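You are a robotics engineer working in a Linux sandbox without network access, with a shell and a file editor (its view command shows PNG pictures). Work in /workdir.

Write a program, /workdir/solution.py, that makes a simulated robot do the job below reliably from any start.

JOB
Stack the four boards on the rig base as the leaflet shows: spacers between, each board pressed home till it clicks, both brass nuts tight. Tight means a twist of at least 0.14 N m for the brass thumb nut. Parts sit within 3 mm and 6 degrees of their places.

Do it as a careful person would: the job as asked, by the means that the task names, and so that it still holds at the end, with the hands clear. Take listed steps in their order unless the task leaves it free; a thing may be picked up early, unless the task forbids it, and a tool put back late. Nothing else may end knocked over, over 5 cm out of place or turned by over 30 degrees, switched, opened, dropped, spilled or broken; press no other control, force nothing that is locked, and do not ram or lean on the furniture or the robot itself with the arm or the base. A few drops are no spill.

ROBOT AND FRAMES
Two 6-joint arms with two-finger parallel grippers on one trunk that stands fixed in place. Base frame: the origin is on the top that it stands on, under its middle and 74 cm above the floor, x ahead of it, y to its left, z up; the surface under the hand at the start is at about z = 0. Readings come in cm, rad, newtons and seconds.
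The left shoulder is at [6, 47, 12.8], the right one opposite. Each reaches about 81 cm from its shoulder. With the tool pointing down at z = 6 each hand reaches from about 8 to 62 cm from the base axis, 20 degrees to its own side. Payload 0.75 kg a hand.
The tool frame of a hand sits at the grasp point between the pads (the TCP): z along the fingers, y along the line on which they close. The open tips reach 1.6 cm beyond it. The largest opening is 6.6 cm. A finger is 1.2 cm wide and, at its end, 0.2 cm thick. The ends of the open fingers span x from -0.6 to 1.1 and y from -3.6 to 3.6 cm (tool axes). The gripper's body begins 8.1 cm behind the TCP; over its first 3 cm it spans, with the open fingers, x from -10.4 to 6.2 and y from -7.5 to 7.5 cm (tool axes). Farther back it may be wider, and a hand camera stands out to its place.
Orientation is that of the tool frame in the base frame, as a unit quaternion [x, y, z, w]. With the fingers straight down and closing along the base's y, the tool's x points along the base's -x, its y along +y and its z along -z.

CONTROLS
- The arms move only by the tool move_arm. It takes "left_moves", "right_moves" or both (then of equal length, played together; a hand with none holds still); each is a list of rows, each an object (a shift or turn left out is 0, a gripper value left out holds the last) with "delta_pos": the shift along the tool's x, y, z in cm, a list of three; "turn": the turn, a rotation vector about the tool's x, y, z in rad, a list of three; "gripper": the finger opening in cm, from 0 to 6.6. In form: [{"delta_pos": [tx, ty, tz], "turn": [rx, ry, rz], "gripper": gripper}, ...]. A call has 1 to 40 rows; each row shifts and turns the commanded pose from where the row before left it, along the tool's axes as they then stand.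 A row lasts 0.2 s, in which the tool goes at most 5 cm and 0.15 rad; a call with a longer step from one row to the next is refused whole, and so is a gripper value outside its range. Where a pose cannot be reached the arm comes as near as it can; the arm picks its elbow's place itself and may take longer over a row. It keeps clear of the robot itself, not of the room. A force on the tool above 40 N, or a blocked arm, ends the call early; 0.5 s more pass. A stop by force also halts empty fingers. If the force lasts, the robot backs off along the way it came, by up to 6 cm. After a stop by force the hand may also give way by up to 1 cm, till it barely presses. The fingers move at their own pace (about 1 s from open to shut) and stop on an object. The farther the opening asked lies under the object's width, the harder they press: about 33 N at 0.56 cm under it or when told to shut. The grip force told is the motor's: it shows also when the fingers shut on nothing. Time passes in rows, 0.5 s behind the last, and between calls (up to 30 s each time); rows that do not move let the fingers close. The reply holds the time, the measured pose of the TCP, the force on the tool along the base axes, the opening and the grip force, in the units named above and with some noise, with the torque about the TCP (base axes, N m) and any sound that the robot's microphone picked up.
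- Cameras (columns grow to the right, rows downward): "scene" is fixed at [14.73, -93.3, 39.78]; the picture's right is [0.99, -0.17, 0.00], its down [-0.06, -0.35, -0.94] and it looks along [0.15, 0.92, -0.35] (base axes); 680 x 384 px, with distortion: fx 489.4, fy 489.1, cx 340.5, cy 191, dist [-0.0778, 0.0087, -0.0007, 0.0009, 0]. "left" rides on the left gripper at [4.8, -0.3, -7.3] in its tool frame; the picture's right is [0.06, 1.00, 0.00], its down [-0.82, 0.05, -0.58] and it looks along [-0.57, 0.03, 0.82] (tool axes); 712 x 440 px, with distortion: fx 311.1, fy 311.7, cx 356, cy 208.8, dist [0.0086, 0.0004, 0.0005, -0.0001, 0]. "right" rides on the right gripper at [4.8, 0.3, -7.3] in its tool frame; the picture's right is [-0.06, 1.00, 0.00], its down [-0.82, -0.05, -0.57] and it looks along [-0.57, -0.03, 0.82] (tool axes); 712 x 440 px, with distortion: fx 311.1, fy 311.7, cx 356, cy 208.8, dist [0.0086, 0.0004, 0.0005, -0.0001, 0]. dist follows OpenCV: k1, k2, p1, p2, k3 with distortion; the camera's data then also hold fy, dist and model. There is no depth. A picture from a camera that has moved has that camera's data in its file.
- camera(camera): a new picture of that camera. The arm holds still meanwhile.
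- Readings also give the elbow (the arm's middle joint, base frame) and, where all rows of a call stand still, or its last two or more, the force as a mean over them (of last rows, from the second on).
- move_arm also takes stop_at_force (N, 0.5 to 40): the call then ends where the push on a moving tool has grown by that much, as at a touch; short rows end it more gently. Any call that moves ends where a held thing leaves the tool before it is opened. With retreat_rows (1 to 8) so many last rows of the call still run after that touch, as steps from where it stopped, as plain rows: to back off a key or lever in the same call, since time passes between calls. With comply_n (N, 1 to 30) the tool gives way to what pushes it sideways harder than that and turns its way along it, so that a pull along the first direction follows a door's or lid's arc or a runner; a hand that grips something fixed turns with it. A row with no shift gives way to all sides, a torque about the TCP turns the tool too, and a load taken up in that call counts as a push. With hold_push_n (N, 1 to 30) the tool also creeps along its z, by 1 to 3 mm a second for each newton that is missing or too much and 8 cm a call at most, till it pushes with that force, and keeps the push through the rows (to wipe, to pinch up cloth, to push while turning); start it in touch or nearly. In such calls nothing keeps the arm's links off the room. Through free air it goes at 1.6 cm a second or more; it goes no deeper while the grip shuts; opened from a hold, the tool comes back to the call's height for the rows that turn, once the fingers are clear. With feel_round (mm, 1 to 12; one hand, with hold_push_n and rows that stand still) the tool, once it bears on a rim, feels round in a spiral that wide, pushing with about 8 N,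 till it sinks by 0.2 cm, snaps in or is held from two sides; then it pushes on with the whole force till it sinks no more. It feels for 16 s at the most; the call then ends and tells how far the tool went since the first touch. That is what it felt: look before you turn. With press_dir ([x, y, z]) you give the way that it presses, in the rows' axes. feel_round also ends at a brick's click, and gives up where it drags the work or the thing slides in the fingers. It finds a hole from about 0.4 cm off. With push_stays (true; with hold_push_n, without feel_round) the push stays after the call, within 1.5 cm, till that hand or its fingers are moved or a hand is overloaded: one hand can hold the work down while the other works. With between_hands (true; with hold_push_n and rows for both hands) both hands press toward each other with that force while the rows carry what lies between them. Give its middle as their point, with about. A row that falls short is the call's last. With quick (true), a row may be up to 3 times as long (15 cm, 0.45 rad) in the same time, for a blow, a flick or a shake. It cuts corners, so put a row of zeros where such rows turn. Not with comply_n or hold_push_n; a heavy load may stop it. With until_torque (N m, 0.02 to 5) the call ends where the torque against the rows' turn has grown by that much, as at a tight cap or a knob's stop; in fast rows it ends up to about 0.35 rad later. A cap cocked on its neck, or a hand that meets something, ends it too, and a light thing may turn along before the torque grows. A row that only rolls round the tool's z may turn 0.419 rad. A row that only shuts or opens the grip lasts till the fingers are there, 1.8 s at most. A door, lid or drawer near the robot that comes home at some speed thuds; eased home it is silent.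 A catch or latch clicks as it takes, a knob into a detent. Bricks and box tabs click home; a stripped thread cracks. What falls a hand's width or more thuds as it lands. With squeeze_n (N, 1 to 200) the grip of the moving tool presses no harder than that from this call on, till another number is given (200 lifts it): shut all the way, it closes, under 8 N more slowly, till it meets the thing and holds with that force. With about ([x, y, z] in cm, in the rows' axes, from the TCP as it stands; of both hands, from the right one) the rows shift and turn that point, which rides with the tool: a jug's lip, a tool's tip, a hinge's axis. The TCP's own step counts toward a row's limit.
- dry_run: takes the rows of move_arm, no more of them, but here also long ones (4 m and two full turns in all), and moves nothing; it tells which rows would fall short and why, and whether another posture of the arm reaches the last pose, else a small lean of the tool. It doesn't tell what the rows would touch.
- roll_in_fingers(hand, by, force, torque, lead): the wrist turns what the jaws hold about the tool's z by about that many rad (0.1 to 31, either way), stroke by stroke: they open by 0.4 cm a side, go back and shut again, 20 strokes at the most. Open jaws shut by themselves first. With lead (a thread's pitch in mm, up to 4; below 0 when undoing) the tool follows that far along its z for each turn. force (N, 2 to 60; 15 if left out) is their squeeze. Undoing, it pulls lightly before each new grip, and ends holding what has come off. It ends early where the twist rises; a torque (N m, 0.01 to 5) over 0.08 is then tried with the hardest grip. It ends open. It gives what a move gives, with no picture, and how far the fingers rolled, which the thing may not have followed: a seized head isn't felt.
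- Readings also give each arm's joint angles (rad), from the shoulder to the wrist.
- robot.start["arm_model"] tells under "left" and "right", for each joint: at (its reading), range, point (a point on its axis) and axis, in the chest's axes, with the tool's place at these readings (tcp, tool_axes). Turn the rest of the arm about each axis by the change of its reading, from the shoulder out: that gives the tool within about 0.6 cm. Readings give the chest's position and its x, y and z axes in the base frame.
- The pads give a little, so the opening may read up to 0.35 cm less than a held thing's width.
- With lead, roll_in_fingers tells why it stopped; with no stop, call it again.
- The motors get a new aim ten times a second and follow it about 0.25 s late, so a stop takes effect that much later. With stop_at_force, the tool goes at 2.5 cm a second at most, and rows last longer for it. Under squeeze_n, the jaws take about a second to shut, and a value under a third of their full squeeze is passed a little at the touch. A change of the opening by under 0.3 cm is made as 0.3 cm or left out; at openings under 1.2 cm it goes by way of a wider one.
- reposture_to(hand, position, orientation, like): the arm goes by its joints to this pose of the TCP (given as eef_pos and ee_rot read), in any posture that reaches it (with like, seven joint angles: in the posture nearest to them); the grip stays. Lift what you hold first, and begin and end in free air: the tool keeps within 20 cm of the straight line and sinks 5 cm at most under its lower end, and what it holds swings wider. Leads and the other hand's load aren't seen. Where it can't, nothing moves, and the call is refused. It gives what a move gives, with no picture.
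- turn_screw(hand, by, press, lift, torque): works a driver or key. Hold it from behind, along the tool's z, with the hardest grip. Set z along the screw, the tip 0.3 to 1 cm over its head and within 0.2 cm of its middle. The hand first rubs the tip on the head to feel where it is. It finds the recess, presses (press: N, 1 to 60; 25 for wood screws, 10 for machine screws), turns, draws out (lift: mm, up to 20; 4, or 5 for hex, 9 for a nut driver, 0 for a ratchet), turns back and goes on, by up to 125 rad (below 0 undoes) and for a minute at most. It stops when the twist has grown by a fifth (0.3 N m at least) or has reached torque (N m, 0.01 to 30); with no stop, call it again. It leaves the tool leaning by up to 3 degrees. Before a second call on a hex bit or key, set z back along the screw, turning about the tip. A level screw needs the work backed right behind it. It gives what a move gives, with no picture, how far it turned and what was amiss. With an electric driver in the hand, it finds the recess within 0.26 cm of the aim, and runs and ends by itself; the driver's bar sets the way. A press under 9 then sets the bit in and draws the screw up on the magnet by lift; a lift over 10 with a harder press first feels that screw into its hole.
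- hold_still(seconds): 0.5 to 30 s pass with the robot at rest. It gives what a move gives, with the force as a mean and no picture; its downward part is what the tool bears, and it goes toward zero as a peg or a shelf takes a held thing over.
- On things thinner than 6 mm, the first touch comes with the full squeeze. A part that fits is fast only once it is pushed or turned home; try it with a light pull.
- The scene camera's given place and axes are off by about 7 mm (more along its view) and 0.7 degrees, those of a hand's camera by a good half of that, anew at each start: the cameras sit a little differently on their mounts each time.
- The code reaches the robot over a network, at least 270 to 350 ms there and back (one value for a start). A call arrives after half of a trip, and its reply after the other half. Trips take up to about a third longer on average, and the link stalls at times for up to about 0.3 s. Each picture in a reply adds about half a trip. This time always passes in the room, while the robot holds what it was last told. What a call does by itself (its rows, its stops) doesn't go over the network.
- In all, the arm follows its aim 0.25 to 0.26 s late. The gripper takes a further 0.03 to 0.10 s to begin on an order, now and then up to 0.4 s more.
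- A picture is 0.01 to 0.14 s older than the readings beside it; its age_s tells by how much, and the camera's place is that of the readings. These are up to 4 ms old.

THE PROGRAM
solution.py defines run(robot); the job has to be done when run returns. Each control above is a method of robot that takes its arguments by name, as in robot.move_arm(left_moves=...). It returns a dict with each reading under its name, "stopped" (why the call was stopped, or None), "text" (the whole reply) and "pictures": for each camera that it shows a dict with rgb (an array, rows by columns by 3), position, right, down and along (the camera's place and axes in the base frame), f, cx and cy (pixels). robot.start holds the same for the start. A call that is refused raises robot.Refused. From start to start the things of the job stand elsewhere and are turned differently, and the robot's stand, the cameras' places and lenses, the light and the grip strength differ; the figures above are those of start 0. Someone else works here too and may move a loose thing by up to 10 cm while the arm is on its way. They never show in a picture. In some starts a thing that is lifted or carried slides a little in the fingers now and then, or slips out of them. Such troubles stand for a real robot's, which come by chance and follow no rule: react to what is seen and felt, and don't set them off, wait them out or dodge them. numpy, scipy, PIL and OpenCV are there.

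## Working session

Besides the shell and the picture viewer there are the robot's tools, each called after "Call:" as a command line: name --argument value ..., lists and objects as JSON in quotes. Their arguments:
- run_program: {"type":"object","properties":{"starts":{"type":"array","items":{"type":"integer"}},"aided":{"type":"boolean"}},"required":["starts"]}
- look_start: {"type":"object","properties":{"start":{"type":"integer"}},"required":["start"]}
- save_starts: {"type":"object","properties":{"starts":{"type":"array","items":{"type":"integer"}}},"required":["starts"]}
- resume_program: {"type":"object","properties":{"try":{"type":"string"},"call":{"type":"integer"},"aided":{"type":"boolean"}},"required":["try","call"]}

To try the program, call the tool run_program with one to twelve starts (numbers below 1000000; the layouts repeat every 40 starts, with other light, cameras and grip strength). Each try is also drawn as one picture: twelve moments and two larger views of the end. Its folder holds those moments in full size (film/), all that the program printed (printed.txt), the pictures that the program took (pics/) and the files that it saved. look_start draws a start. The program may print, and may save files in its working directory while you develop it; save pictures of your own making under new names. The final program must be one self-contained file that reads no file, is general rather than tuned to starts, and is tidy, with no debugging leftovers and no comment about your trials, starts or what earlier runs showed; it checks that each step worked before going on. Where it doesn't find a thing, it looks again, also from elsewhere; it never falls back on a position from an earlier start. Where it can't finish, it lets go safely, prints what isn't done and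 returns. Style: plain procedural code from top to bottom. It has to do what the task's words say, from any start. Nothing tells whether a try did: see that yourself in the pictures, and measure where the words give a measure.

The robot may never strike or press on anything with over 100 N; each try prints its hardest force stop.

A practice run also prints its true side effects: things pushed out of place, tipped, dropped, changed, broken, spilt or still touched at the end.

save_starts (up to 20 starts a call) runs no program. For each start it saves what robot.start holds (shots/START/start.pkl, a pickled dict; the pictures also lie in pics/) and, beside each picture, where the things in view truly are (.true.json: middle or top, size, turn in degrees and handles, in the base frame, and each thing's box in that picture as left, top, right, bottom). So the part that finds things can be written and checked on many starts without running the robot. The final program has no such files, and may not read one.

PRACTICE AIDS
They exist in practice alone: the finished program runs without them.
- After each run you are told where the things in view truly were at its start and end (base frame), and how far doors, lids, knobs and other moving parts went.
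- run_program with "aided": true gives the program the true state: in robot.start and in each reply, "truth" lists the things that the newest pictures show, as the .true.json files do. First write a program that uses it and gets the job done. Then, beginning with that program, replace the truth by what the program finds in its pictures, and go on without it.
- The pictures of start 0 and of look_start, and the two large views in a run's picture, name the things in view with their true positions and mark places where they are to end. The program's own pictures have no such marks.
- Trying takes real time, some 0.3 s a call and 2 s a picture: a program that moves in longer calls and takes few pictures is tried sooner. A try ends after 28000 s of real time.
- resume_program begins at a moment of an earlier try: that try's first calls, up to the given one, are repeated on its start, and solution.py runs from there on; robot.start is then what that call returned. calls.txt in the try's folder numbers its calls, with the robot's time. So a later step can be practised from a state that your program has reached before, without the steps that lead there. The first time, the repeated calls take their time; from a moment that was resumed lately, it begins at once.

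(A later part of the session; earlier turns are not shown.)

```bash
cd /workdir; cat src/c_move.py src/d_find.py
```

```text
# ---------------------------------------------------------------- moving

def correction(links, numbers):
    """The pose that takes a read tool pose to the true one: each joint has an offset and sags under its load."""
    T = np.eye(4)
    for axis, point, angle in zip(links[0], links[1], numbers[:6] + numbers[12:] * links[2]):
        turn = rot(axis * angle)
        T = T @ pose(point - turn @ point, turn)
    return T


def read_pose(reply, arm):
    return pose(reply[arm + "_eef_pos"], Rotation.from_quat(reply[arm + "_ee_rot"]).as_matrix())


def note(reply):
    S["reply"], S["opening"], S["read"] = reply, reply["right_opening"], read_pose(reply, "right")
    S["q"] = np.array(reply["right_joint angles"])[JOINTS]
    S["links"] = link_data(S["q"])
    S["clicks"] += "snap" in reply.get("heard", "")
    return reply


def tool():
    return correction(S["links"], S["numbers"]) @ S["read"]


def polar(T):
    """Bearing and distance from the shoulder, height, and the hand's yaw as the wrist can reach it."""
    dx, dy = T[:2, 3] - S["shoulder"][:2]
    bearing = np.arctan2(dy, dx)
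    return np.array([bearing, np.hypot(dx, dy), T[2, 3], bearing + wrap(np.arctan2(-T[0, 1], T[1, 1]) - bearing)])


def joints_for(goal):
    """The joint readings at which the tool truly stands at goal, or None if it is out of reach."""
    bearing, _, _, yaw = polar(goal)
    q, limits = np.array([bearing, 0.3, 1.4, 0, 1.6, bearing - yaw]), np.array(S["arm"]["range"])[JOINTS]
    for _ in range(25):
        miss = gap(goal, correction(link_data(q), S["numbers"]) @ chain(q)[2])
        if np.abs(miss).max() < 1e-3:
            return q if (q > limits[:, 0] + 0.08).all() and (q < limits[:, 1] - 0.08).all() and q[2] > 0.3 else None
        step = np.linalg.lstsq(jacobian(q), miss, rcond=None)[0]
        q = q + step / max(1, 2 * np.abs(step).max())
    return None


def reachable(goal):
    """Whether the arm can take this pose, with the gripper clear of the arm's foot and of the mast."""
    q = joints_for(goal)
    if q is None:
        return False
    points = carry(chain(q)[2], BODY)
    from_foot, from_mast = (np.hypot(*(points[:, :2] - post[:2]).T) for post in (S["shoulder"], S["chest"][:3, 3]))
    return (from_foot + np.maximum(points[:, 2] - FOOT_TOP, 0)).min() > FOOT_R and from_foot[0] > FOOT_R + 1.2 and from_mast.min() > MAST_R


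def within_reach(goal):
    """The goal, leant outward about the fingertips as little as it takes to reach it."""
    bearing = polar(goal)[0]
    for lean in np.arange(0, 0.9, 0.08):
        leant = nudge(goal, np.r_[0, 0, 0, lean * np.sin(bearing), -lean * np.cos(bearing), 0])
        if joints_for(leant) is not None:
            return leant
    raise Failed("a place is out of reach")


def sweep(start, end, pace):
    """Poses from start to end, round the shoulder, at most pace cm apart and eased in and out."""
    a, b = polar(start), polar(end)
    upright = rot(-a[3] * Z) @ start[:3, :3]
    tilt = rotvec(rot(-b[3] * Z) @ end[:3, :3] @ upright.T)
    length = np.linalg.norm((b - a)[:3] * [max(a[1], b[1]), 1, 1])
    count = int(1.3 * max(length / pace, (abs(b[3] - a[3]) + np.linalg.norm(tilt)) / 0.14)) + 1
    poses = []
    for t in np.arange(1, count + 1) / count:
        t -= 0.28 * np.sin(2 * np.pi * t) / (2 * np.pi)
        bearing, distance, height, yaw = a + t * (b - a)
        place = S["shoulder"][:2] + distance * np.array([np.cos(bearing), np.sin(bearing)])
        poses.append(pose([*place, height], rot(yaw * Z) @ rot(t * tilt) @ upright))
    return poses


def rows_along(poses):
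    steps = [inverse(a) @ b for a, b in zip(poses, poses[1:])]
    return [{"delta_pos": step[:3, 3].tolist(), "turn": rotvec(step[:3, :3]).tolist()} for step in steps]


def holds(kind):
    return -0.45 < S["opening"] - 2 * (ROUND[kind]["r"] if kind in ROUND else BOARD_HALF[0]) < 0.2


def move(robot, rows, **options):
    reply = note(robot.move_arm(right_moves=rows, **options))
    if reply["stopped"]:
        S["aim"] = S["q"] + FRICTION * [0, 1, 0, 0, 0, 0]  # the command is now the measured pose, below which the arm sags
    if S["load"] and not holds(S["load"]):
        S["load"] = None
        raise Lost()
    return reply


def trail():
    """How far each joint still lags behind the angle at which it would come to rest."""
    return np.clip(S["aim"] - S["q"], -FRICTION, FRICTION)


def travel(robot, goals, pace=4.0, opening=None):
    """Go through these true poses, to within some millimetres. Tells whether it got there."""
    path, q, lag = [S["read"]], S["q"], trail()
    for goal in goals:
        before, q = q, joints_for(goal)
        if q is None:
            raise Failed("a place is out of reach")
        lag = np.clip(lag + q - before, -FRICTION, FRICTION)
        aim = nudge(inverse(correction(link_data(q), S["numbers"])) @ goal, jacobian(q) @ (lag - trail()))
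        path += sweep(path[-1], aim, pace)
    rows = rows_along(path) + [{}]
    if opening is not None:
        rows[0]["gripper"] = opening
    for first in range(0, len(rows), 40):
        reply = move(robot, rows[first:first + 40])
        if reply["stopped"] or "out of reach" in reply["text"]:
            return False
    S["aim"] = S["q"] + lag
    return True


def fly(robot, goal, opening=None):
    """Go to a true pose by way of a height at which the hand and its load clear the rods."""
    for _ in range(2):
        way = [within_reach(lifted(T, SAFE - T[2, 3])) for T in (tool(), goal) if T[2, 3] < SAFE - 0.5]
        if travel(robot, way + [goal], opening=opening):
            return
    raise Failed("the arm was stopped on its way")


def creep(robot, goal, pace=1.5, **options):
    """A short, straight move to a true pose, with allowance for the friction in each joint that turns about."""
    before, slopes = S["q"], jacobian(S["q"])
    ahead = link_data(before + np.clip(np.linalg.solve(slopes, gap(goal, tool())), -0.4, 0.4))
    step = gap(inverse(correction(ahead, S["numbers"])) @ goal, S["read"])
    change = np.linalg.solve(slopes, step)
    lag = np.where(np.abs(change) > 0.0006, np.sign(change) * FRICTION, trail())
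    step = step + slopes @ (lag - trail())
    count = int(max(np.linalg.norm(step[:3]) / pace, np.linalg.norm(step[3:]) / 0.08)) + 1
    reply = move(robot, rows_along([nudge(S["read"], step * k / count) for k in range(count + 1)]) + [{}], **options)
    if not reply["stopped"]:
        S["aim"] = lag + np.where((S["q"] - before) * np.sign(change) > 0.002, S["q"], before + change)
    return reply


def settle(robot, goal, within, tries=8):
    """Creep to a true pose till the hand is about that near to it sideways."""
    for k in range(tries):
        miss = gap(goal, tool())
        if np.hypot(*miss[:2]) < within + 0.015 * k and abs(miss[2]) < 0.2:
            return
        creep(robot, goal)


def press_down(robot, force, rows=3, **options):
    """Sink straight down till the hand pushes with this force."""
    return move(robot, [{}] * rows, hold_push_n=force, press_dir=(-S["read"][2, :3]).tolist(), **options)


def set_fingers(robot, opening):
    S["load"] = None
    return move(robot, [{"gripper": opening}])


def park_left_arm(robot):
    for _ in range(3):
        here = read_pose(S["reply"], "left")
        if here[1, 3] > 33:
            return
        aside = gap(hand([28, 42, max(here[2, 3], 23)]), here)
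        note(robot.move_arm(left_moves=rows_along([nudge(here, aside * t) for t in np.linspace(0, 1, 22)])))
    raise Failed("the left arm could not be moved aside")


# ---------------------------------------------------------------- looking

def true_camera(view, numbers):
    return correction(view["links"], numbers) @ view["given"] @ inverse(S["mount"]) @ nudge(S["mount"], numbers[6:12])


def clear_of_fingers(view, margin):
    clear = np.zeros(view["rgb"].shape[:2], np.uint8)
    clear[4:-4, 4:-4] = 1
    for s in (-1, 1):
        corners = project(view, nudge(S["mount"], S["numbers"][6:12]), (FINGER + view["opening"] / 2 * Y) * [1, s, 1])
        hull = cv2.convexHull(np.vstack([corners, [view["cx"] + s * 1500, 1500]]).astype(np.int32))
        cv2.fillConvexPoly(clear, hull, 0)
        cv2.polylines(clear, [hull], True, 0, 2 * margin)
    return clear


def given_camera(picture):
    u, _, vt = np.linalg.svd(np.stack([picture["right"], picture["down"], picture["along"]], 1))
    return pose(picture["position"], u @ vt)


def look(robot):
    reply = robot.camera(camera="right")
    S["clicks"] += "snap" in reply.get("heard", "")
    view = dict(reply["pictures"]["right"])
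    view.update(rgb=view["rgb"].astype(np.float32), given=given_camera(view), links=S["links"], opening=S["opening"])
    view["camera"] = true_camera(view, S["numbers"])
    view["tool"] = correction(S["links"], S["numbers"]) @ view["given"] @ inverse(S["mount"])
    view["clear"] = clear_of_fingers(view, 5 if S["calibrated"] else 22)
    return view


def top_view(view, height, scale, centre=None, half=30.0):
    """The picture as seen from straight above on the plane at this height, with scale px to the cm.
    Gives it (rows along x, columns along y), where it is valid, and the x and y of its first pixel."""
    camera = view["camera"]
    centre = camera[:2, 3] + 0.35 * half * camera[:2, 2] if centre is None else np.array(centre[:2])
    steps = np.arange(-half, half, 1 / scale)
    grid = np.stack(np.meshgrid(centre[0] + steps, centre[1] + steps, [height], indexing="ij"), -1)[:, :, 0]
    pixels, rays = project(view, camera, grid), grid - camera[:3, 3]
    steep = -rays[..., 2] > 0.62 * np.linalg.norm(rays, axis=-1)
    valid = (sample(view["clear"], pixels, cv2.INTER_NEAREST) > 0) & steep & (rays @ camera[:3, 2] > 1)
    return sample(view["rgb"], pixels), valid, centre - half


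def peaks(score, count, spacing):
    tops = np.argwhere((score >= cv2.dilate(score, np.ones((spacing, spacing)))) & (score > 0))
    return tops[np.argsort(-score[tuple(tops.T)])[:count]]


def inside(x, y, half):
    return (np.abs(x) <= half[0]) & (np.abs(y) <= half[1])


def base_pattern(x, y):
    """Where the bare rig is bright (1) and dark (-1): the pale frame round the black board."""
    return inside(x, y, np.add(RIG_HALF, 1)) - 2 * inside(x, y, RIG_HALF)


def board_pattern(x, y):
    """Where any of the boards is bright (1) and dark (-1): its bare ends and corners, and its two headers."""
    headers = inside(x - 2.5, y, (0.3, 2.7)) | inside(x + 2.5, y, (0.3, 1.4))
    return 1 * (inside(x, y, BOARD_HALF) & (np.abs(y) > np.where(x < -2, 1.6, 3))) - headers


def seek_pattern(view, pattern, height, count):
    """The likeliest places (x, y, yaw) of a pattern that lies at this height."""
    scale, yaws, scores = 4, np.radians(np.arange(-180, 180, 7.5)), []
    image, valid, corner = top_view(view, height, scale)
    both = np.dstack([np.log(12 + image.max(2)) * valid, valid]).astype(np.float32)
    x, y = np.mgrid[-8 * scale:8 * scale + 1, -8 * scale:8 * scale + 1] / scale
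    for yaw in yaws:
        signs = pattern(x * np.cos(yaw) + y * np.sin(yaw), y * np.cos(yaw) - x * np.sin(yaw))
        bright, dark = (cv2.filter2D(both, -1, (signs == s) / (signs == s).sum(), borderType=cv2.BORDER_CONSTANT) for s in (1, -1))
        contrast = bright[..., 0] / (bright[..., 1] + 1e-3) - dark[..., 0] / (dark[..., 1] + 1e-3)
        scores.append(contrast * np.clip(2 * np.minimum(bright[..., 1], dark[..., 1]) - 0.7, 0, 1))
    return [(*(corner + top / scale), yaws[np.argmax([score[tuple(top)] for score in scores])])
            for top in peaks(np.max(scores, 0), count, 2 * scale + 1)]


# ---------------------------------------------------------------- the rig and the calibration

def stack_top():
    return RIG_TOP + S["level"] * LEVEL


def looking_at(place, height, yaw, lean=0.0, ahead=0.38):
    """The hand pose at this height whose camera sees the place at an angle ahead of the fingers' direction."""
    T = hand([0, 0, height], yaw, lean)
    eye, ray = carry(T, S["mount"][:3, 3] + S["numbers"][6:9]), T[:3, :3] @ [-np.sin(ahead), 0, np.cos(ahead)]
    T[:2, 3] = (place - eye - ray * (place[2] - eye[2]) / ray[2])[:2]
    return T


def look_down_on(robot, place):
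    """A picture from above of a place on the table and its surroundings, as steep as the arm's reach allows."""
    bearing = polar(pose(place))[0]
    for height, lean, ahead in [(24, 0, 0.2), (20, 0, 0.2), (18, -0.2, 0.3), (20, 0.1, 0.3), (17, 0.2, 0.3), (15, 0.35, 0.3), (15, 0.5, 0.35)]:
        goal = looking_at(place, height, bearing, lean, ahead)
        if reachable(goal):
            break
    fly(robot, within_reach(goal), OPEN)
    return look(robot)


def guess_rig(view):
    """Rough poses of the rig, by its top board if it has one. The bare rig has its front toward the robot."""
    if S["level"]:
        return [flat(*found) for found in seek_pattern(view, board_pattern, stack_top() + 0.6, 2)]
    return [flat(x, y, wrap(2 * yaw) / 2) for x, y, yaw in seek_pattern(view, base_pattern, RIG_TOP, 4)]


def find_rig(view):
    """The bare rig, without help from the calibration."""
    fits = [fit_outline(view, view["camera"], rig_outline(), guess @ flat(0, 0, turn), [1, 1, 1.5, 0.05, 0.05, 0.1], (10, 7, 5, 3, 2, 2))
            for guess in guess_rig(view) for turn in (-0.06, 0.06)]
    return max((fit for fit in fits if fit[1] > 0.6 and fit[2] > 90), key=lambda fit: fit[2], default=None)


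def add_sighting(view, fit, kind):
    """Keep a fit for the calibration. The rig stands in one place; of a board only height and tilt are known."""
    arm = np.eye(6)
    arm[:3, 3:] = -np.cross(np.eye(3), fit[0][:3, 3] - view["camera"][:3, 3])
    spread = np.linalg.inv(fit[3].T @ fit[3] + 1e-3 * np.eye(6)) + arm @ np.diag([0.02 ** 2] * 3 + [0.0008 ** 2] * 3) @ arm.T
    spread += np.diag(np.square([0, 0, 0.02, 0.005, 0.005, 0] if kind == "rig" else [10, 10, 0.05, 0.008, 0.008, 1]))
    S["sightings"].append(dict(links=view["links"], given=view["given"], seen=inverse(view["camera"]) @ fit[0], kind=kind,
                               weight=np.linalg.cholesky(np.linalg.inv(spread)).T))


def fit_calibration():
    def misses(unknowns):
        rows = [unknowns[:18] / NUMBER_SPREAD]
        for sighting in S["sightings"]:
            seen = true_camera(sighting, unknowns[:18]) @ sighting["seen"]
            known = flat(*unknowns[18:]) if sighting["kind"] == "rig" else flat(*seen[:2, 3], yaw_of(seen), BOARD_LYING)
            rows.append(sighting["weight"] @ gap(seen, known))
        return np.concatenate(rows)

    start = np.r_[S["numbers"], S["rig"][:2, 3], yaw_of(S["rig"])]
    best = least_squares(misses, start, loss="soft_l1", x_scale=np.r_[NUMBER_SPREAD, 0.3, 0.3, 0.02], max_nfev=15).x
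    S["numbers"], S["rig"] = best[:18], flat(*best[18:])


def calibrate(robot):
    """Find the rig, then look at it from all sides and fit the joints' offsets and the camera's place."""
    for x, y in [(33, -20), (33, -8), (33, -32), (42, -20), (24, -20), (42, -8), (42, -32), (24, -8), (24, -32), (33, 4)]:
        fly(robot, within_reach(looking_at(np.array([x, y, 0.0]), 24, 0, ahead=0.3)), OPEN)
        note(robot.hold_still(seconds=4))
        view = look(robot)
        fit = find_rig(view)
        if fit:
            break
    else:
        raise Failed("the rig base was not found")
    S["rig"], views = flat(*fit[0][:2, 3], yaw_of(fit[0])), [view]
    add_sighting(view, fit, "rig")
    fit_calibration()
    for height, yaw, lean in [(15, 0, 0), (14, 0.1, 0.45), (14, -0.8, 0.2), (14, -1.6, 0.4), (14, -1.6, -0.2), (14, 0, -0.4),
                              (14, 0.8, 0), (14, 1.6, 0.5), (14, 1.6, -0.1), (14, 2.6, 0), (14, 1.6, -0.5), (26, 0.8, -0.1)]:
        goal = looking_at(carry(S["rig"], RIG_TOP * Z), height, yaw, lean)
        if joints_for(goal) is None:
            continue
        fly(robot, goal)
        view = look(robot)
        views.append(view)
        fit = fit_outline(view, view["camera"], rig_outline(), S["rig"], [0.7, 0.7, 0.7, 0.04, 0.04, 0.05], (12, 8, 5, 3, 2, 2))
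        fit = fit if fit[1] > 0.6 and fit[2] > 60 else find_rig(view)
        if fit:
            add_sighting(view, fit, "rig")
            fit_calibration()
    if len(S["sightings"]) < 6:
        raise Failed("the rig base was not seen well enough")
    S["calibrated"] = True
    for view in views:
        view["camera"] = true_camera(view, S["numbers"])
        view["clear"] = clear_of_fingers(view, 5)
    return views


def begin(robot):
    start = robot.start
    S.clear()
    S.update(arm=start["arm_model"]["right"], chest=pose(np.round(start["chest position"], 1), np.array(start["chest axes"]).T),
             numbers=np.zeros(18), sightings=[], calibrated=False, parts=[], missed=[], level=0, load=None, clicks=0)
    S["shoulder"] = carry(S["chest"], S["arm"]["point"][1])
    note(start)
    S["aim"], S["mount"] = S["q"], inverse(S["read"]) @ given_camera(start["pictures"]["right"])


# ---------------------------------------------------------------- finding the loose parts

def round_about(image, radius):
    """The image as seen from each pixel in eight directions, radius px away."""
    shifts = [np.float32([[1, 0, radius * np.cos(a)], [0, 1, radius * np.sin(a)]]) for a in np.arange(8) * np.pi / 4]
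    return np.stack([cv2.warpAffine(image, shift, image.shape[1::-1], borderMode=cv2.BORDER_REPLICATE) for shift in shifts])


def seek_holes(view, height, centre, half):
    """The x and y of the darkest small holes at this height, and how dark each is against its rim."""
    scale = 10
    image, valid, corner = top_view(view, height, scale, centre, half)
    image = cv2.GaussianBlur(np.log(image[..., :2].mean(2) + 12), (0, 0), 1.0)
    depth = (np.sort(round_about(image, 0.44 * scale), 0)[:3].mean(0) - image) * cv2.erode(valid.astype(np.uint8), np.ones((11, 11)))
    tops = peaks(depth - 0.08, 70, scale + 1)
    return corner + tops / scale, depth[tuple(tops.T)]


def colours_at(view, points):
    pixels = project(view, view["camera"], points)
    return sample(view["rgb"], pixels)[0][sample(view["clear"], pixels, cv2.INTER_NEAREST)[0] > 0]


def seek_round(view, kind, centre=None, half=26.0):
    """Spacers or nuts that stand on the table: a list of (pose, how well it fits)."""
    size, found = ROUND[kind], []
    for (x, y), depth in zip(*seek_holes(view, size["high"], centre, half)):
        face, beyond = (np.log(12 + colours_at(view, circle([x, y, size["high"]], size["r"] + d, GREY, 12)[:, :3]))
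                        for d in (-0.17, 0.2))
        if min(len(face), len(beyond)) < 12:
            continue
        golden, paler = np.median(face[:, 0] - face[:, 2]), np.sort((face - beyond)[:, 2])
        if kind == "spacer":
            rim = 2 * paler[5] * (golden < 0.55)
        else:
            rim = np.sort(np.linalg.norm(face - beyond, axis=1))[3] * (golden > 0.6 or paler[3] > 0.15)
        if rim > 0.08:
            place, share, _, _ = fit_outline(view, view["camera"], round_outline(kind), flat(x, y, 0),
                                             [0.2, 0.2, 0, 0, 0, 0], (3, 2, 1.5))
            if share > 0.45:
                found.append((place, share * np.sqrt(min(depth, 4 * rim) * min(depth, rim))))
    return found


def colour_names(view, points):
    return ["white" if rgb.min() > 0.55 * rgb.max() else ["red", "green", "blue"][rgb.argmax()]
            for rgb in colours_at(view, points) if rgb.max() > 35 and np.ptp(rgb) + rgb.max() > 75]


def colour_of(view, board):
    """The colour of a board at this pose, or None if its face there is not of one colour."""
    names = colour_names(view, carry(board, [[x, y, 0] for x in (-1.6, 0.3, 2.4) for y in (-4.6, -3.4, 3.4, 4.6)]))
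    return next((name for name in ORDER if names.count(name) >= 7), None)


def seek_boards(view, centre=None, half=26.0):
    """The boards that lie on the table, found by their two holes: a fit for each colour in view."""
    holes, fits = seek_holes(view, BOARD_LYING, centre, half)[0], {}
    guesses = [(part["place"], (12, 8)) for part in S["parts"] if part["kind"] in ORDER and centre is not None]
    for a, b in np.argwhere(np.abs(np.linalg.norm(holes[:, None] - holes, axis=2) - 2 * HOLE_Y) < 0.25):
        dx, dy = holes[b] - holes[a]
        guesses.append((flat(*(holes[a] + holes[b]) / 2, np.arctan2(-dx, dy), BOARD_LYING) @ pose(-HOLE_X * X), ()))
    for place, reaches in guesses:
        colour = None if on_rig(place) else colour_of(view, place)
        if colour:
            fit = fit_outline(view, view["camera"], board_outline(colour), place, [0.2, 0.2, 0.15, 0.01, 0.01, 0.03], (*reaches, 5, 3, 2, 2))
            if fit[1] > 0.75 and fit[2] > max(70, fits[colour][2] if colour in fits else 0):
                fits[colour] = fit
    return fits


def on_rig(place):
    return (np.abs(carry(inverse(S["rig"]), place[:3, 3])[:2]) < PLATE_HALF).all()


def note_parts(view, centre=None, half=26.0):
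    """Enter what this picture shows on the table in the list of loose parts, and give those entries."""
    seen = [dict(kind=colour, place=flat(*fit[0][:2, 3], yaw_of(fit[0]), BOARD_LYING), score=1.0, fit=fit)
            for colour, fit in seek_boards(view, centre, half).items() if colour not in ORDER[:S["level"]]]
    S["parts"] = [part for part in S["parts"] if part["kind"] not in [board["kind"] for board in seen]] + seen
    for kind in ROUND:
        for place, score in seek_round(view, kind, centre, half):
            if score > (0.27 if centre is None else 0.12) and not on_rig(place):
                seen.append(dict(kind=kind, place=place, score=score))
                S["parts"] = [part for part in S["parts"] if part["kind"] != kind or apart(part, place) > 0.5] + seen[-1:]
    covers = [part for part in S["parts"] if part["kind"] != "spacer"]
    S["parts"] = [part for part in S["parts"] if part["kind"] in ORDER or
                  all(apart(cover, part["place"]) > 0 for cover in covers if cover["kind"] != part["kind"])]
    return [part for part in seen if any(part is kept for kept in S["parts"])]


def apart(part, place):
    """How far a place lies outside a part's footprint."""
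    x, y, _ = np.abs(carry(inverse(part["place"]), place[:3, 3]))
    if part["kind"] in ROUND:
        return np.hypot(x, y) - ROUND[part["kind"]]["r"]
    half = PLATE_HALF if part["kind"] == "rig" else BOARD_HALF
    return max(x - half[0], y - half[1])


def seek_fallen(view, kind, centre, half):
    """A spacer or nut that lies on its side or askew: the pose of its middle, or None."""
    size, scale, fits = ROUND[kind], 6, []
    image, valid, corner = top_view(view, size["r"], scale, centre, half)
    image = cv2.GaussianBlur(np.log(image + 12), (0, 0), 0.35 * size["r"] * scale)
    contrast = image - round_about(image, (size["r"] + 0.75) * scale)
    contrast = contrast[..., 2] if kind == "spacer" else np.linalg.norm(contrast, axis=3) * (image[..., 0] - image[..., 2] > 0.6)
    score = np.sort(contrast, 0)[1] * cv2.erode(valid.astype(np.uint8), np.ones((2 * scale + 1,) * 2)) - 0.05
    spots = [flat(*(corner + top / scale), 0) for top in peaks(score, 30, 2 * scale + 1)]
    for spot in [spot for spot in spots if not on_rig(spot) and all(apart(part, spot) > 0.4 for part in S["parts"])][:4]:
        for tilt in size["tilts"]:
            height = 0.93 * size["r"] * np.sin(tilt) + (size["high"] - size["hem"]) / 2 * np.cos(tilt)
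            for heading in np.arange(0, np.pi if kind == "spacer" else 2 * np.pi, np.pi / 8):
                place = spot @ flat(0, 0, heading, height) @ pose(axes=rot(tilt * Y))
                outline = fallen_outline(kind, carry(inverse(place), view["camera"][:3, 3]))
                fits.append(fit_outline(view, view["camera"], outline, place, [0.3, 0.3, 0, 0, 0, 0.2], (6, 4, 3, 2)))
    best = max(fits, key=lambda fit: fit[1], default=None)
    trace("fallen", best and best[1], best and best[0][:3, 3], best and best[0][:3, 2])
    return best[0] if best and best[1] > 0.55 else None


def known(kind):
    return [part for part in S["parts"] if part["kind"] == kind]


def survey(robot):
    """Look over the table till all the parts are known."""
    for place in TABLE:
        if len(known("spacer")) >= 2 * len(ORDER) and len(known("nut")) >= 2 and all(map(known, ORDER)):
            return
        note_parts(look_down_on(robot, place))
```

```bash
cd /workdir; cat src/e_job.py src/f_run.py; cat devhook.py
```

```text
# ---------------------------------------------------------------- picking up

def grip_of(kind):
    """Where a part is taken: a point in the tool's frame, the same in the part's, and the fingers' opening."""
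    if kind == "spacer":
        return np.array([0.45, 0, 0.95]), 1.0 * Z, 2.5
    if kind == "nut":
        return np.array([0.4, 0, 0.9]), 1.25 * Z, 3.8
    return np.array([0.4, 0, 0.9]), -0.08 * Z, OPEN


def grasp_pose(part, yaw, lean):
    in_tool, in_part, _ = grip_of(part["kind"])
    return hand(carry(part["place"], in_part), yaw, lean) @ pose(-in_tool)


def close_look(part, yaw, lean):
    """The hand pose from which a part is measured just before it is taken."""
    height, ahead = (7.0, 0.25) if part["kind"] in ROUND else (8.5, 0.46)
    return looking_at(carry(part["place"], grip_of(part["kind"])[1]), height, yaw, lean, ahead)


def finger_room(part, yaw):
    """How far the open fingertips stay from the part's neighbours."""
    others = [other for other in S["parts"] if other is not part] + [dict(kind="rig", place=S["rig"])]
    reach = grip_of(part["kind"])[2] / 2
    spots = [flat(*part["place"][:2, 3], yaw) @ pose([x, s * (reach + y), 0]) for s in (-1, 1) for x in (-0.8, 0.8) for y in (0, 0.9)]
    return min(apart(other, spot) for other in others for spot in spots)


def hand_room(T, opening):
    """How far the fingers, the gripper's body and its camera stay from the stack and its rods."""
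    finger = np.concatenate([np.linspace(FINGER[0], [x, 3.6, -5.5], 5) for x in (-2.9, 0, 2.3)]) + opening / 2 * Y
    body = [[x, y, -8.1] for x in (-2.9, 2.4) for y in (0, 2.5, 5, 7.5)] + [[6.2, 1, -6.8], [4, 1, -6.8], [-7, 2.5, -10], [-10.4, 2.5, -10]]
    points = carry(inverse(S["rig"]) @ T, np.concatenate([np.vstack([finger, body]) * [1, s, 1] for s in (-1, 1)]))
    top = ROD_TOP + (1.2 if S["level"] == len(ORDER) else 0)
    return (np.abs(points) - [*RIG_HALF, top]).max(1).min()


def choose_grasp(part):
    """The hand's yaw and lean for a part: upright if it can reach, and clear of the neighbours and the stack."""
    (bearing, distance, _, _), opening = polar(part["place"]), grip_of(part["kind"])[2]
    if part["kind"] in ROUND:
        yaws = bearing + np.arange(-2.6, 2.61, 0.2)
    else:
        yaws = yaw_of(part["place"]) + np.array([1, -1]) * np.pi / 2
    options = []
    for yaw in yaws:
        crowding = 8 * max(0, 0.7 - finger_room(part, yaw)) + (0.2 if distance > 17 else 6) * abs(wrap(yaw - bearing))
        for lean in np.arange(-0.5, 0.71, 0.1):
            room = min(hand_room(T(part, yaw, lean), opening) for T in (grasp_pose, close_look))
            options.append((crowding + 4 * max(0, 1.2 - room) + 6 * abs(lean), yaw, lean))
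    for _, yaw, lean in sorted(options):
        grasp = grasp_pose(part, yaw, lean)
        poses = [grasp, lifted(grasp, 2.5)]
        if part["kind"] in ORDER:
            poses += [hand_for(inverse(grasp) @ part["place"], 0, height) for height in (ROD_TOP + 1.5, seat_of(part["kind"]))]
        if all(map(reachable, poses)):
            return yaw, lean
    raise Failed(f"the {part['kind']} lies out of reach")


def stand_up(robot, kind, place):
    """Take a fallen spacer or nut with the hand leant one way, and set it down with the hand leant the other way."""
    opening = grip_of(kind)[2] + 0.3
    fly(robot, within_reach(looking_at(place[:3, 3], 8, polar(place)[0], 0, 0.25)), opening)
    place = seek_fallen(look(robot), kind, place[:3, 3], 4)
    if place is None:
        return
    heading, swing = np.arctan2(place[1, 2], place[0, 2]), min(np.arccos(place[2, 2]) / 2, 0.6)
    grip, middle = pose([-0.42, 0, -1.2 if kind == "spacer" else -0.8]), (ROUND[kind]["high"] + ROUND[kind]["hem"]) / 2
    ways = [(heading, -swing), (heading + np.pi, swing)] + [(heading, swing), (heading + np.pi, -swing)] * (kind == "spacer")
    ways = [(hand(place[:3, 3], yaw, lean) @ grip, hand([*place[:2, 3], middle + 0.2], yaw, -lean) @ grip) for yaw, lean in ways]
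    for grasp, upright in sorted(ways, key=lambda way: abs(polar(way[0])[3] - polar(way[0])[0])):
        if all(hand_room(T, opening) > 0.5 and reachable(T) and reachable(lifted(T, 3)) for T in (grasp, upright)):
            travel(robot, [lifted(grasp, 3)])
            if grasp_at(robot, grasp, kind):
                travel(robot, [lifted(grasp, 2.5), lifted(upright, 2.5)], 2.0)
                settle(robot, lifted(upright, 0.8), 0.3, 3)
                settle(robot, upright, 0.3, 2)
            set_fingers(robot, opening)
            creep(robot, lifted(tool(), 3))
            return


def next_part(robot, kind):
    """The part of this kind to take next. If none is known, seek it: first where parts went missing."""
    for place in S["missed"][::-1] + TABLE:
        for _ in range(4):
            if known(kind):
                boards = [part for part in S["parts"] if part["kind"] in ORDER]
                return min(known(kind), key=lambda part: (part["score"] < 0.4, min([apart(board, part["place"]) for board in boards], default=0)))
            view = look_down_on(robot, place)
            note_parts(view)
            fallen = seek_fallen(view, kind, place, 14) if kind in ROUND and not known(kind) else None
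            if fallen is not None:
                stand_up(robot, kind, fallen)
            elif not known(kind):
                break
    raise Failed(f"no {kind} was found")


def forget(part):
    S["parts"] = [other for other in S["parts"] if other is not part]


def grasp_at(robot, grasp, kind):
    """From just above, come down to this pose and shut the fingers. Tells whether they hold a part of this kind."""
    above = lifted(grasp, 1.6 if kind in ROUND else 2.2)
    travel(robot, [lifted(above, 0.3)])
    settle(robot, above, 0.1)
    creep(robot, grasp, 0.8, stop_at_force=25)
    settle(robot, grasp, 0.15, 1)
    set_fingers(robot, 0)
    return holds(kind)


def pick(robot, kind):
    """Take a part of this kind from the table. Gives its pose in the tool's frame."""
    opening = grip_of(kind)[2]
    for _ in range(8):
        part = next_part(robot, kind)
        yaw, lean = choose_grasp(part)
        fly(robot, within_reach(close_look(part, yaw, lean)), opening)
        seen = note_parts(look(robot), part["place"][:3, 3], 12)
        forget(part)
        near = [other for other in seen if other["kind"] == kind and apart(other, part["place"]) < 0]
        if not near:
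            S["missed"].append(part["place"][:3, 3])
            note_parts(look_down_on(robot, part["place"][:3, 3]))
            continue
        part = near[0]
        if finger_room(part, yaw) < 0.3 and finger_room(part, yaw) < finger_room(part, choose_grasp(part)[0]) - 0.2:
            continue
        if kind in ORDER:
            yaw = min(yaw_of(part["place"]) + np.array([1, -1]) * np.pi / 2, key=lambda other: abs(wrap(other - yaw)))
        if grasp_at(robot, grasp_pose(part, yaw, lean), kind):
            forget(part)
            S["load"], S["taken_at"] = kind, tool()
            held = inverse(tool()) @ (flat(*part["place"][:2, 3], yaw) if kind in ROUND else part["place"])
            held[1, 3] = 0
            creep(robot, lifted(tool(), 2.5))
            return held
        set_fingers(robot, opening)
        creep(robot, lifted(tool(), 2.5))
    raise Failed(f"the {kind} could not be picked up")


def put_back(robot):
    """Set the load down where it was taken."""
    opening = grip_of(S["load"])[2]
    fly(robot, lifted(S["taken_at"], 3))
    creep(robot, lifted(S["taken_at"], 0.1), 0.8, stop_at_force=20)
    set_fingers(robot, opening)
    S["missed"].append(tool()[:3, 3] * [1, 1, 0])
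    creep(robot, lifted(tool(), 3))
    note_parts(look_down_on(robot, S["missed"][-1]))


# ---------------------------------------------------------------- the rig and the load, seen together

def hide(view, corners):
    cv2.fillConvexPoly(view["clear"], cv2.convexHull(project(view, view["camera"], corners).astype(np.int32)), 0)


def box(half, low, high):
    return np.array([[x * half[0], y * half[1], z] for x in (-1, 1) for y in (-1, 1) for z in (low, high)])


def refit_rig(view, guess, held):
    """Fits of the rig near a guess, by those of its edges that neither the stack nor the load hides."""
    view = dict(view, clear=view["clear"].copy())
    if S["level"]:
        hide(view, carry(guess, box(np.add(BOARD_HALF, 0.1), RIG_TOP + LEVEL - 0.3, stack_top() + 0.5)))
    if S["load"]:
        size = ROUND.get(S["load"])
        hull = box([size["r"]] * 2, 0, size["high"]) if size else box(np.add(BOARD_HALF, 0.15), -1.2, HEADER_HIGH)
        hide(view, carry(view["tool"] @ held, hull))
    fits = [fit_outline(view, view["camera"], rig_outline(plate), guess, [0.5, 0.5, 0.1, 0, 0, 0.06], reaches)
            for plate in (True, False) for reaches in ((4, 3, 2, 2), (14, 9, 6, 4, 3, 2, 2))]
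    trace("rig", [(round(float(f[1]), 2), f[2]) for f in fits], gap(max(fits, key=lambda fit: fit[2])[0], S["rig"]))
    return [fit for fit in fits if fit[1] > 0.6 and fit[2] > 35 or fit[1] > 0.8 and fit[2] > 20]


def track_rig(view, held=None, guesses=()):
    """Fit the rig anew, for it is light and shifts. Tells whether it was seen."""
    fits = [fit for guess in [S["rig"], *guesses] for fit in refit_rig(view, guess, held)]
    if fits:
        place = max(fits, key=lambda fit: fit[2])[0]
        S["rig"] = flat(*place[:2, 3], yaw_of(place))
    return bool(fits)


def locate_rig(robot):
    """With an empty hand, find the rig again, also if it has been moved: by its dark base or its top board."""
    for shift in [(0, 0, 0), (-5, 8, 0), (-5, -8, 0), (5, 8, 0), (5, -8, 0)]:
        view = look_down_on(robot, carry(S["rig"], stack_top() * Z) + shift)
        if track_rig(view, None, guess_rig(view)):
            return
    raise Failed("the rig base was not found again")


def held_outline(kind, eye):
    """The edges of a spacer or nut that show between the fingers to a camera at eye."""
    size = ROUND[kind]
    rim, hem = (circle(z * Z, size["r"], np.zeros(3), 48) for z in (size["high"], size["hem"]))
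    facing = rim[:, 6:8] @ eye[:2] / np.linalg.norm(eye[:2])
    bore = circle(size["high"] * Z, size["bore"], np.zeros(3), 12)
    return np.vstack([rim[np.abs(facing) > 0.55], hem[facing > 0.55], bore[:12 * (kind == "nut")]])


def track_load(view, held):
    """Fit the held part anew, for it may slide in the fingers. Gives its pose in the tool's frame, and whether it was seen."""
    camera, kind = inverse(view["tool"]) @ view["camera"], S["load"]
    if kind in ORDER:
        guesses = [nudge(held, np.r_[0, 0, sink, 0, tilt, 0]) for sink in (0, 0.5) for tilt in (0, -0.13, 0.13, -0.26, 0.26)]
        fits = [fit_outline(view, camera, board_outline(kind), guess, [0.5, 0.1, 0.3, 0.04, 0.1, 0.04], reaches)
                for guess in guesses for reaches in ((4, 3, 2, 2), (12, 8, 5, 3, 2, 2))]
    else:
        outline = held_outline(kind, carry(inverse(held), camera[:3, 3]))
        fits = [fit_outline(view, camera, outline, pose(shift * X) @ held, [0.3, 0.1, 0.05, 0.01, 0.03, 0], (4, 3, 2, 2))
                for shift in np.arange(-0.6, 0.61, 0.15)]
    place, share, count, _ = max(fits, key=lambda fit: fit[2])
    trace("load", share, count, gap(place, held))
    return (place, True) if share > 0.45 else (held, False)


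# ---------------------------------------------------------------- onto the rods

def rod_place(rod, height):
    return S["rig"] @ flat(HOLE_X, rod * HOLE_Y, 0, height)


def hand_for(held, rod, height):
    """The hand pose that puts its load on a rod (0: on both), with the load's underside at this height."""
    place = rod_place(rod, height) if rod else lifted(S["rig"], height + BOARD_THICK)
    return place @ inverse(held)


def depth_of(held):
    """How far the load's underside is below the rods' tips."""
    return ROD_TOP - (tool() @ held)[2, 3] + (BOARD_THICK if S["load"] in ORDER else 0)


def hover(robot, held, rod):
    """Carry the load to above its rod (0: both), and measure load and rig on the way. Gives the load's pose in the
    tool's frame, and whether all looks well: both were seen, and a round part has not slid down the fingers."""
    if not rod:  # a board hides the rig below it
        aside = carry(S["rig"], [-18, 0, 21])
        yaw = max(polar(hand_for(held, rod, ROD_TOP))[3], polar(pose(aside))[0] - 2.7)
        fly(robot, within_reach(hand(aside, yaw) @ pose(3 * X)))
        view = look(robot)
        held, _ = track_load(view, held)
        well = track_rig(view, held)
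    fly(robot, hand_for(held, rod, ROD_TOP + 1.5))
    view = look(robot)
    now, seen = track_load(view, held)
    if rod:
        well = track_rig(view, now) and now[0, 3] < held[0, 3] + 0.2
    return now, seen and well


def thread(robot, held, rod):
    """Slip the load over the tip of a rod (0: of both), by feel if need be. Tells whether it went on."""
    creep(robot, hand_for(held, rod, ROD_TOP + 0.8))
    settle(robot, hand_for(held, rod, ROD_TOP + 0.35), 0.05)
    trace("aligned", gap(hand_for(held, rod, ROD_TOP + 0.35), tool()))
    creep(robot, hand_for(held, rod, ROD_TOP - 0.6), 0.3)
    trace("down", gap(hand_for(held, rod, ROD_TOP), tool()))
    if 0.1 < depth_of(held) < 0.28:
        creep(robot, lifted(tool(), -0.4), 0.3)
        trace("further", gap(hand_for(held, rod, ROD_TOP), tool()))
    if depth_of(held) < 0.28:
        reply = press_down(robot, 5, feel_round=3)
        for _ in range(3):
            if not reply["stopped"]:  # only a stop brings the command back from the search to where the hand is
                reply = move(robot, rows_along([S["read"], lifted(S["read"], -0.4)]), stop_at_force=0.5)
        trace("felt", gap(hand_for(held, rod, ROD_TOP), tool()))
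    miss = gap(hand_for(held, rod, ROD_TOP) @ held, tool() @ held)
    if depth_of(held) < 0.28 or np.hypot(*miss[:2]) > 0.55:
        return False
    if rod:
        return True
    now, _ = track_load(look(robot), held)  # a board that only one rod has entered tilts between the fingers
    return abs(gap(now, held)[4]) < 0.06


def deliver(robot, kind, rod, wary):
    """Fetch a part, thread it on its rod (0: on both), lower it and let go; or else put it back and tell False."""
    held = pick(robot, kind)
    if rod and joints_for(hand_for(held, rod, ROD_TOP + 2)) is None:
        held = held @ flat(0, 0, np.pi)
    held, well = hover(robot, held, rod)
    if (well or not wary) and thread(robot, held, rod):
        if kind != "nut":
            creep(robot, hand_for(held, rod, seat_of(kind) + (0.1 if rod else 0.4)))
        trace("seated", gap(hand_for(held, rod, seat_of(kind)), tool()))
        if depth_of(held) > ROD_TOP - seat_of(kind) - 1.1:
            return True
    trace("PUT BACK")
    put_back(robot)
    locate_rig(robot)
    return False


def seat_of(kind):
    """The height at which the underside of the next part of this kind comes to rest."""
    return THREAD_TOP if kind == "nut" else stack_top() + (kind in ORDER) * ROUND["spacer"]["high"]


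def find_nut(view, near):
    holes = seek_holes(view, near[2, 3] + ROUND["nut"]["high"], near[:3, 3], 2.2)[0]
    fits = [fit_outline(view, view["camera"], round_outline("nut"), flat(x, y, 0, near[2, 3]), [0.2, 0.2, 0.1, 0, 0, 0], (5, 3, 2, 2))
            for x, y in [near[:2, 3], *holes[:4]]]
    return max((fit for fit in fits if fit[1] > 0.45), key=lambda fit: fit[2], default=None)


def is_in_place(robot, kind, rod):
    """Whether a part of this kind is seen on its rod (0: on both), from one side or another."""
    yaw = polar(tool())[3]
    for yaw in (yaw, wrap(yaw + 0.7), wrap(yaw - 0.7)):
        place = rod_place(rod, seat_of(kind)) if rod else lifted(S["rig"], seat_of(kind) + BOARD_THICK + 0.15)
        fly(robot, within_reach(looking_at(place[:3, 3] + Z, SAFE, yaw, 0, 0.28)))
        view = look(robot)
        if kind == "spacer":
            track_rig(view)
            face = circle(rod_place(rod, seat_of(kind) + ROUND[kind]["high"])[:3, 3], 0.43, GREY, 12)[:, :3]
            trace("spacer", colour_names(view, face).count("white"))
            seen = colour_names(view, face).count("white") >= 7
        elif kind == "nut":
            seen = find_nut(view, place) is not None
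        else:
            fit = fit_outline(view, view["camera"], board_outline(kind), place, [0.3, 0.3, 0.3, 0.03, 0.03, 0.05], (10, 7, 5, 3, 2, 2))
            trace("board", fit[1], fit[2], gap(fit[0], place))
            seen = fit[1] > 0.6 and fit[2] > 25
        if seen:
            return True
    return False


def put_on(robot, kind, rod):
    """Get a part of this kind onto its rod (0: onto both), and see that it is there."""
    wary = True
    for _ in range(6):
        try:
            if not deliver(robot, kind, rod, wary):
                wary = False
                continue
        except Lost:
            trace("LOST", tool()[:3, 3])
            S["missed"].append(tool()[:3, 3] * [1, 1, 0])
        over_rig = on_rig(tool())
        set_fingers(robot, min(grip_of(kind)[2], ROUND[kind]["r"] * 2 + 1) if rod else OPEN)
        creep(robot, lifted(tool(), max(ROD_TOP + 2.5 - tool()[2, 3], 2) if over_rig else 2), 2.5)
        if over_rig and is_in_place(robot, kind, rod):
            return
        note_parts(look_down_on(robot, tool()[:3, 3] * [1, 1, 0]))
    raise Failed(f"the {kind} did not go onto its rod")


def press_home(robot, colour):
    """Press the top board down with the shut fingers till it clicks."""
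    top, yaw = stack_top(), polar(tool())[3]
    set_fingers(robot, 0)
    for force, x in [(18, 0), (28, 0), (28, 1.0), (28, -1.0)]:
        if S["clicks"]:
            return
        spot = hand(carry(S["rig"], [x, 0, top + 0.9]), yaw) @ pose([-0.4, 0, -TIP])
        creep(robot, lifted(spot, 1), 2.5)
        settle(robot, spot, 0.15, 2)
        press_down(robot, force, 10)
        trace("pressed", force, x, S["clicks"], gap(lifted(spot, -0.9), tool()))
        creep(robot, lifted(tool(), 4))
    if not S["clicks"]:
        raise Failed(f"the {colour} board did not click")


# ---------------------------------------------------------------- the nuts

def roll_rows(angle, step):
    """Rows that roll the wrist to this angle, slowly at first."""
    rest = angle - S["q"][5]
    sizes = np.minimum(0.3 * np.arange(1, int(abs(rest) / step) + 4), 1)
    return [{"turn": [0, 0, rest * size / sizes.sum()]} for size in sizes]


def turn_nut(robot, torques, doubt):
    """One stroke of the wrist, pressing down lest the rig turn along. It goes inch by inch till so many steps in a
    row (doubt) have shown the nut to run free, then fast till the twist rises, then inch by inch again.
    Gives "free", "snug" or "tight"."""
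    free, state = 0, "snug" if doubt > 2 else "free"
    while S["q"][5] < SWING + 0.1 and holds("nut"):
        reply = move(robot, [{"turn": [0, 0, 0.04]}] + [{}] * 3, hold_push_n=NUT_PUSH)
        torques.append(reply["right_ft_torque"][2])
        twists = torques - np.median(torques[:10])
        trace("inch", S["q"][5], twists[-1], tool()[2, 3])
        if (twists > TIGHT).sum() + 3 * (twists > 2 * TIGHT).sum() >= 7:
            return "tight"
        if twists[-1] > TIGHT:
            state, doubt = "snug", doubt and 12
        free = free + 1 if twists[-1] < SNUG else 0
        if not doubt and free == 4:  # the fingers have slid off the nut's flats
            break
        if doubt and free >= doubt:
            if not move(robot, roll_rows(SWING, 0.16), until_torque=SNUG, hold_push_n=NUT_PUSH)["stopped"]:
                return "free"
            free, doubt, state = 0, 0, "snug"
    return state


def tighten(robot, rod):
    """Screw the nut down stroke by stroke. For each the hand rolls back above the nut and centres on it anew."""
    nut, torques, state = rod_place(rod, THREAD_TOP - 0.1), [], "free"
    set_fingers(robot, 3.8)
    for _ in range(20):
        move(robot, roll_rows(-SWING, 0.4))
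        S["aim"][5] = S["q"][5] - FRICTION[5]
        over_nut = lambda height: hand(nut[:3, 3] + height * Z, polar(tool())[3]) @ pose(-0.1 * X)
        settle(robot, over_nut(NUT_GRIP + 1.8), 0.2, 4)
        fit = find_nut(look(robot), nut)
        trace("nut", fit and fit[1], fit and fit[0][:3, 3], carry(inverse(tool()), nut[:3, 3]))
        if fit:
            nut[:2, 3] = fit[0][:2, 3]
        settle(robot, over_nut(NUT_GRIP), 0.15, 4)
        move(robot, [dict(rows_along([S["read"], nudge(S["read"], -jacobian(S["q"]) @ trail())])[0], gripper=0)] + [{}] * 4)
        trace("grip", S["opening"], carry(inverse(tool()), nut[:3, 3]), tool()[2, 3])
        gripped = holds("nut")
        if gripped:
            state = turn_nut(robot, torques, 12 if state == "snug" else 2)
            nut[2, 3] = max(nut[2, 3] - 0.06, THREAD_TOP - 0.45)
        trace("rolled", state, S["q"][5], S["opening"], carry(inverse(tool()), nut[:3, 3]), tool()[2, 3], truths(robot, 'rig base') and truths(robot, 'rig base')[0]['yaw'])
        move(robot, [{"delta_pos": [0, 0, -0.6 * gripped]}, {"gripper": 3.8}])
        S["aim"] = S["q"].copy()
        creep(robot, lifted(tool(), 2))
        if state == "tight":
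            return
        if not gripped:
            locate_rig(robot)
            nut = rod_place(rod, nut[2, 3])
            fly(robot, hand(nut[:3, 3] + 5 * Z), 3.8)
    raise Failed("a nut did not get tight")


def build(robot):
    park_left_arm(robot)
    for view in calibrate(robot):
        note_parts(view)
    survey(robot)
    for colour in ORDER:
        for rod in (-1, 1):
            put_on(robot, "spacer", rod)
        S["clicks"] = 0
        put_on(robot, colour, 0)
        S["level"] += 1
        press_home(robot, colour)
    for rod in (-1, 1):
        put_on(robot, "nut", rod)
        tighten(robot, rod)
    fly(robot, hand([26, -36, 25]), OPEN)


def run(robot):
    begin(robot)
    build(robot)

# ---- development hooks (never part of the final file)
import pickle, time, traceback, copy
np.set_printoptions(suppress=True, linewidth=200, precision=2)
class Spy:
    def __init__(self, robot):
        self._r = robot; self.start = robot.start; self.Refused = robot.Refused; self.n = 0; self.truth = robot.start.get('truth')
    def __getattr__(self, name):
        def call(**k):
            r = getattr(self._r, name)(**k)
            if name != 'dry_run': self.n += 1
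            if isinstance(r, dict):
                if r.get('truth'): self.truth = r['truth']
                dump('call', self.n, name, k, {a: b for a, b in r.items() if a != 'pictures'})
                if r.get('heard') or r.get('stopped'): LOG('  !', self.n, name, r.get('heard'), (r.get('stopped') or '')[:110], r.get('right_opening'))
            return r
        return call
def dump(*a):
    with open('log.pkl', 'ab') as f: pickle.dump(a, f)
def LOG(*a):
    with open('trace.txt', 'a') as f: print(*a, file=f)
def fmt(x):
    if isinstance(x, np.ndarray) and x.shape == (6,): return str((x * [10, 10, 10, 57, 57, 57]).round(1))
    if isinstance(x, (float, np.floating)): return '%.2f' % x
    return str(x)
def trace(tag, *a):
    r = S['reply']; LOG('  ', ROBOT.n, tag, *map(fmt, a), *([] if tag in ('rig', 'load', 'board', 'nut', 'spacer', 'fallen') else ['F', r['right_wrist_force'], 'Tz', r['right_ft_torque'][2]]))
_look = look
def look(robot):
    v = _look(robot); w = dict(v); w['rgb'] = cv2.imencode('.png', v['rgb'].astype(np.uint8))[1]; w.pop('clear')
    dump('view', robot.n, w, S.get('tag'), {k: v for k, v in S.items() if k not in ('reply', 'sightings')}); return v
def snap(robot):
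    dump('state', robot.n, {k: v for k, v in S.items() if k != 'reply'})
def tie(robot):
    t = truths(robot, 'rig base')
    if t: t = t[0]; S['own'] = S['rig'] @ inverse(flat(*t['centre'][:2], np.radians(t['yaw'] + 90)))
def own(p): return carry(S['own'], p)
def truths(robot, name): return [t for t in robot.truth or [] if t['name'] == name]
def tagged(name):
    f = globals()[name]
    def g(robot, *a, **k):
        old = S.get('tag'); S['tag'] = name
        if name == 'survey' and 'own' not in S: tie(robot)
        if name in ('put_on', 'stand_up') or name == 'tighten': snap(robot); LOG(robot.n, name, *[x for x in a if not isinstance(x, np.ndarray)], 't', S['reply']['clock'])
        try: return f(robot, *a, **k)
        finally: S['tag'] = old
    globals()[name] = g
for _n in ('calibrate', 'survey', 'pick', 'hover', 'put_on', 'is_in_place', 'stand_up', 'next_part', 'locate_rig', 'tighten'): tagged(_n)
def restore(robot, run, n):
    global ROBOT
    robot = ROBOT = Spy(robot); robot.n = n; S.update(load=None, clicks=0)
    with open(f'/workdir/runs/{run}/log.pkl', 'rb') as f:
        while True:
            try: e = pickle.load(f)
            except EOFError: break
            if e[1] > n: break
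            if e[0] == 'state': S.update(e[2])
            if e[0] == 'view': S.update(e[4])
            if e[0] == 'call' and 'right_eef_pos' in e[4]: last = e[4]
            if e[0] == 'call' and e[4].get('truth'): robot.truth = e[4]['truth']
    note(last); S.setdefault('aim', S['q'].copy()); snap(robot); return robot
_run = run
def run(robot):
    global ROBOT
    robot = ROBOT = Spy(robot)
    try: _run(robot)
    except Exception: LOG(' | '.join(traceback.format_exc().split('\n')[-8:])); print(traceback.format_exc()[-120:])
    snap(robot); LOG('end', robot.n)
```

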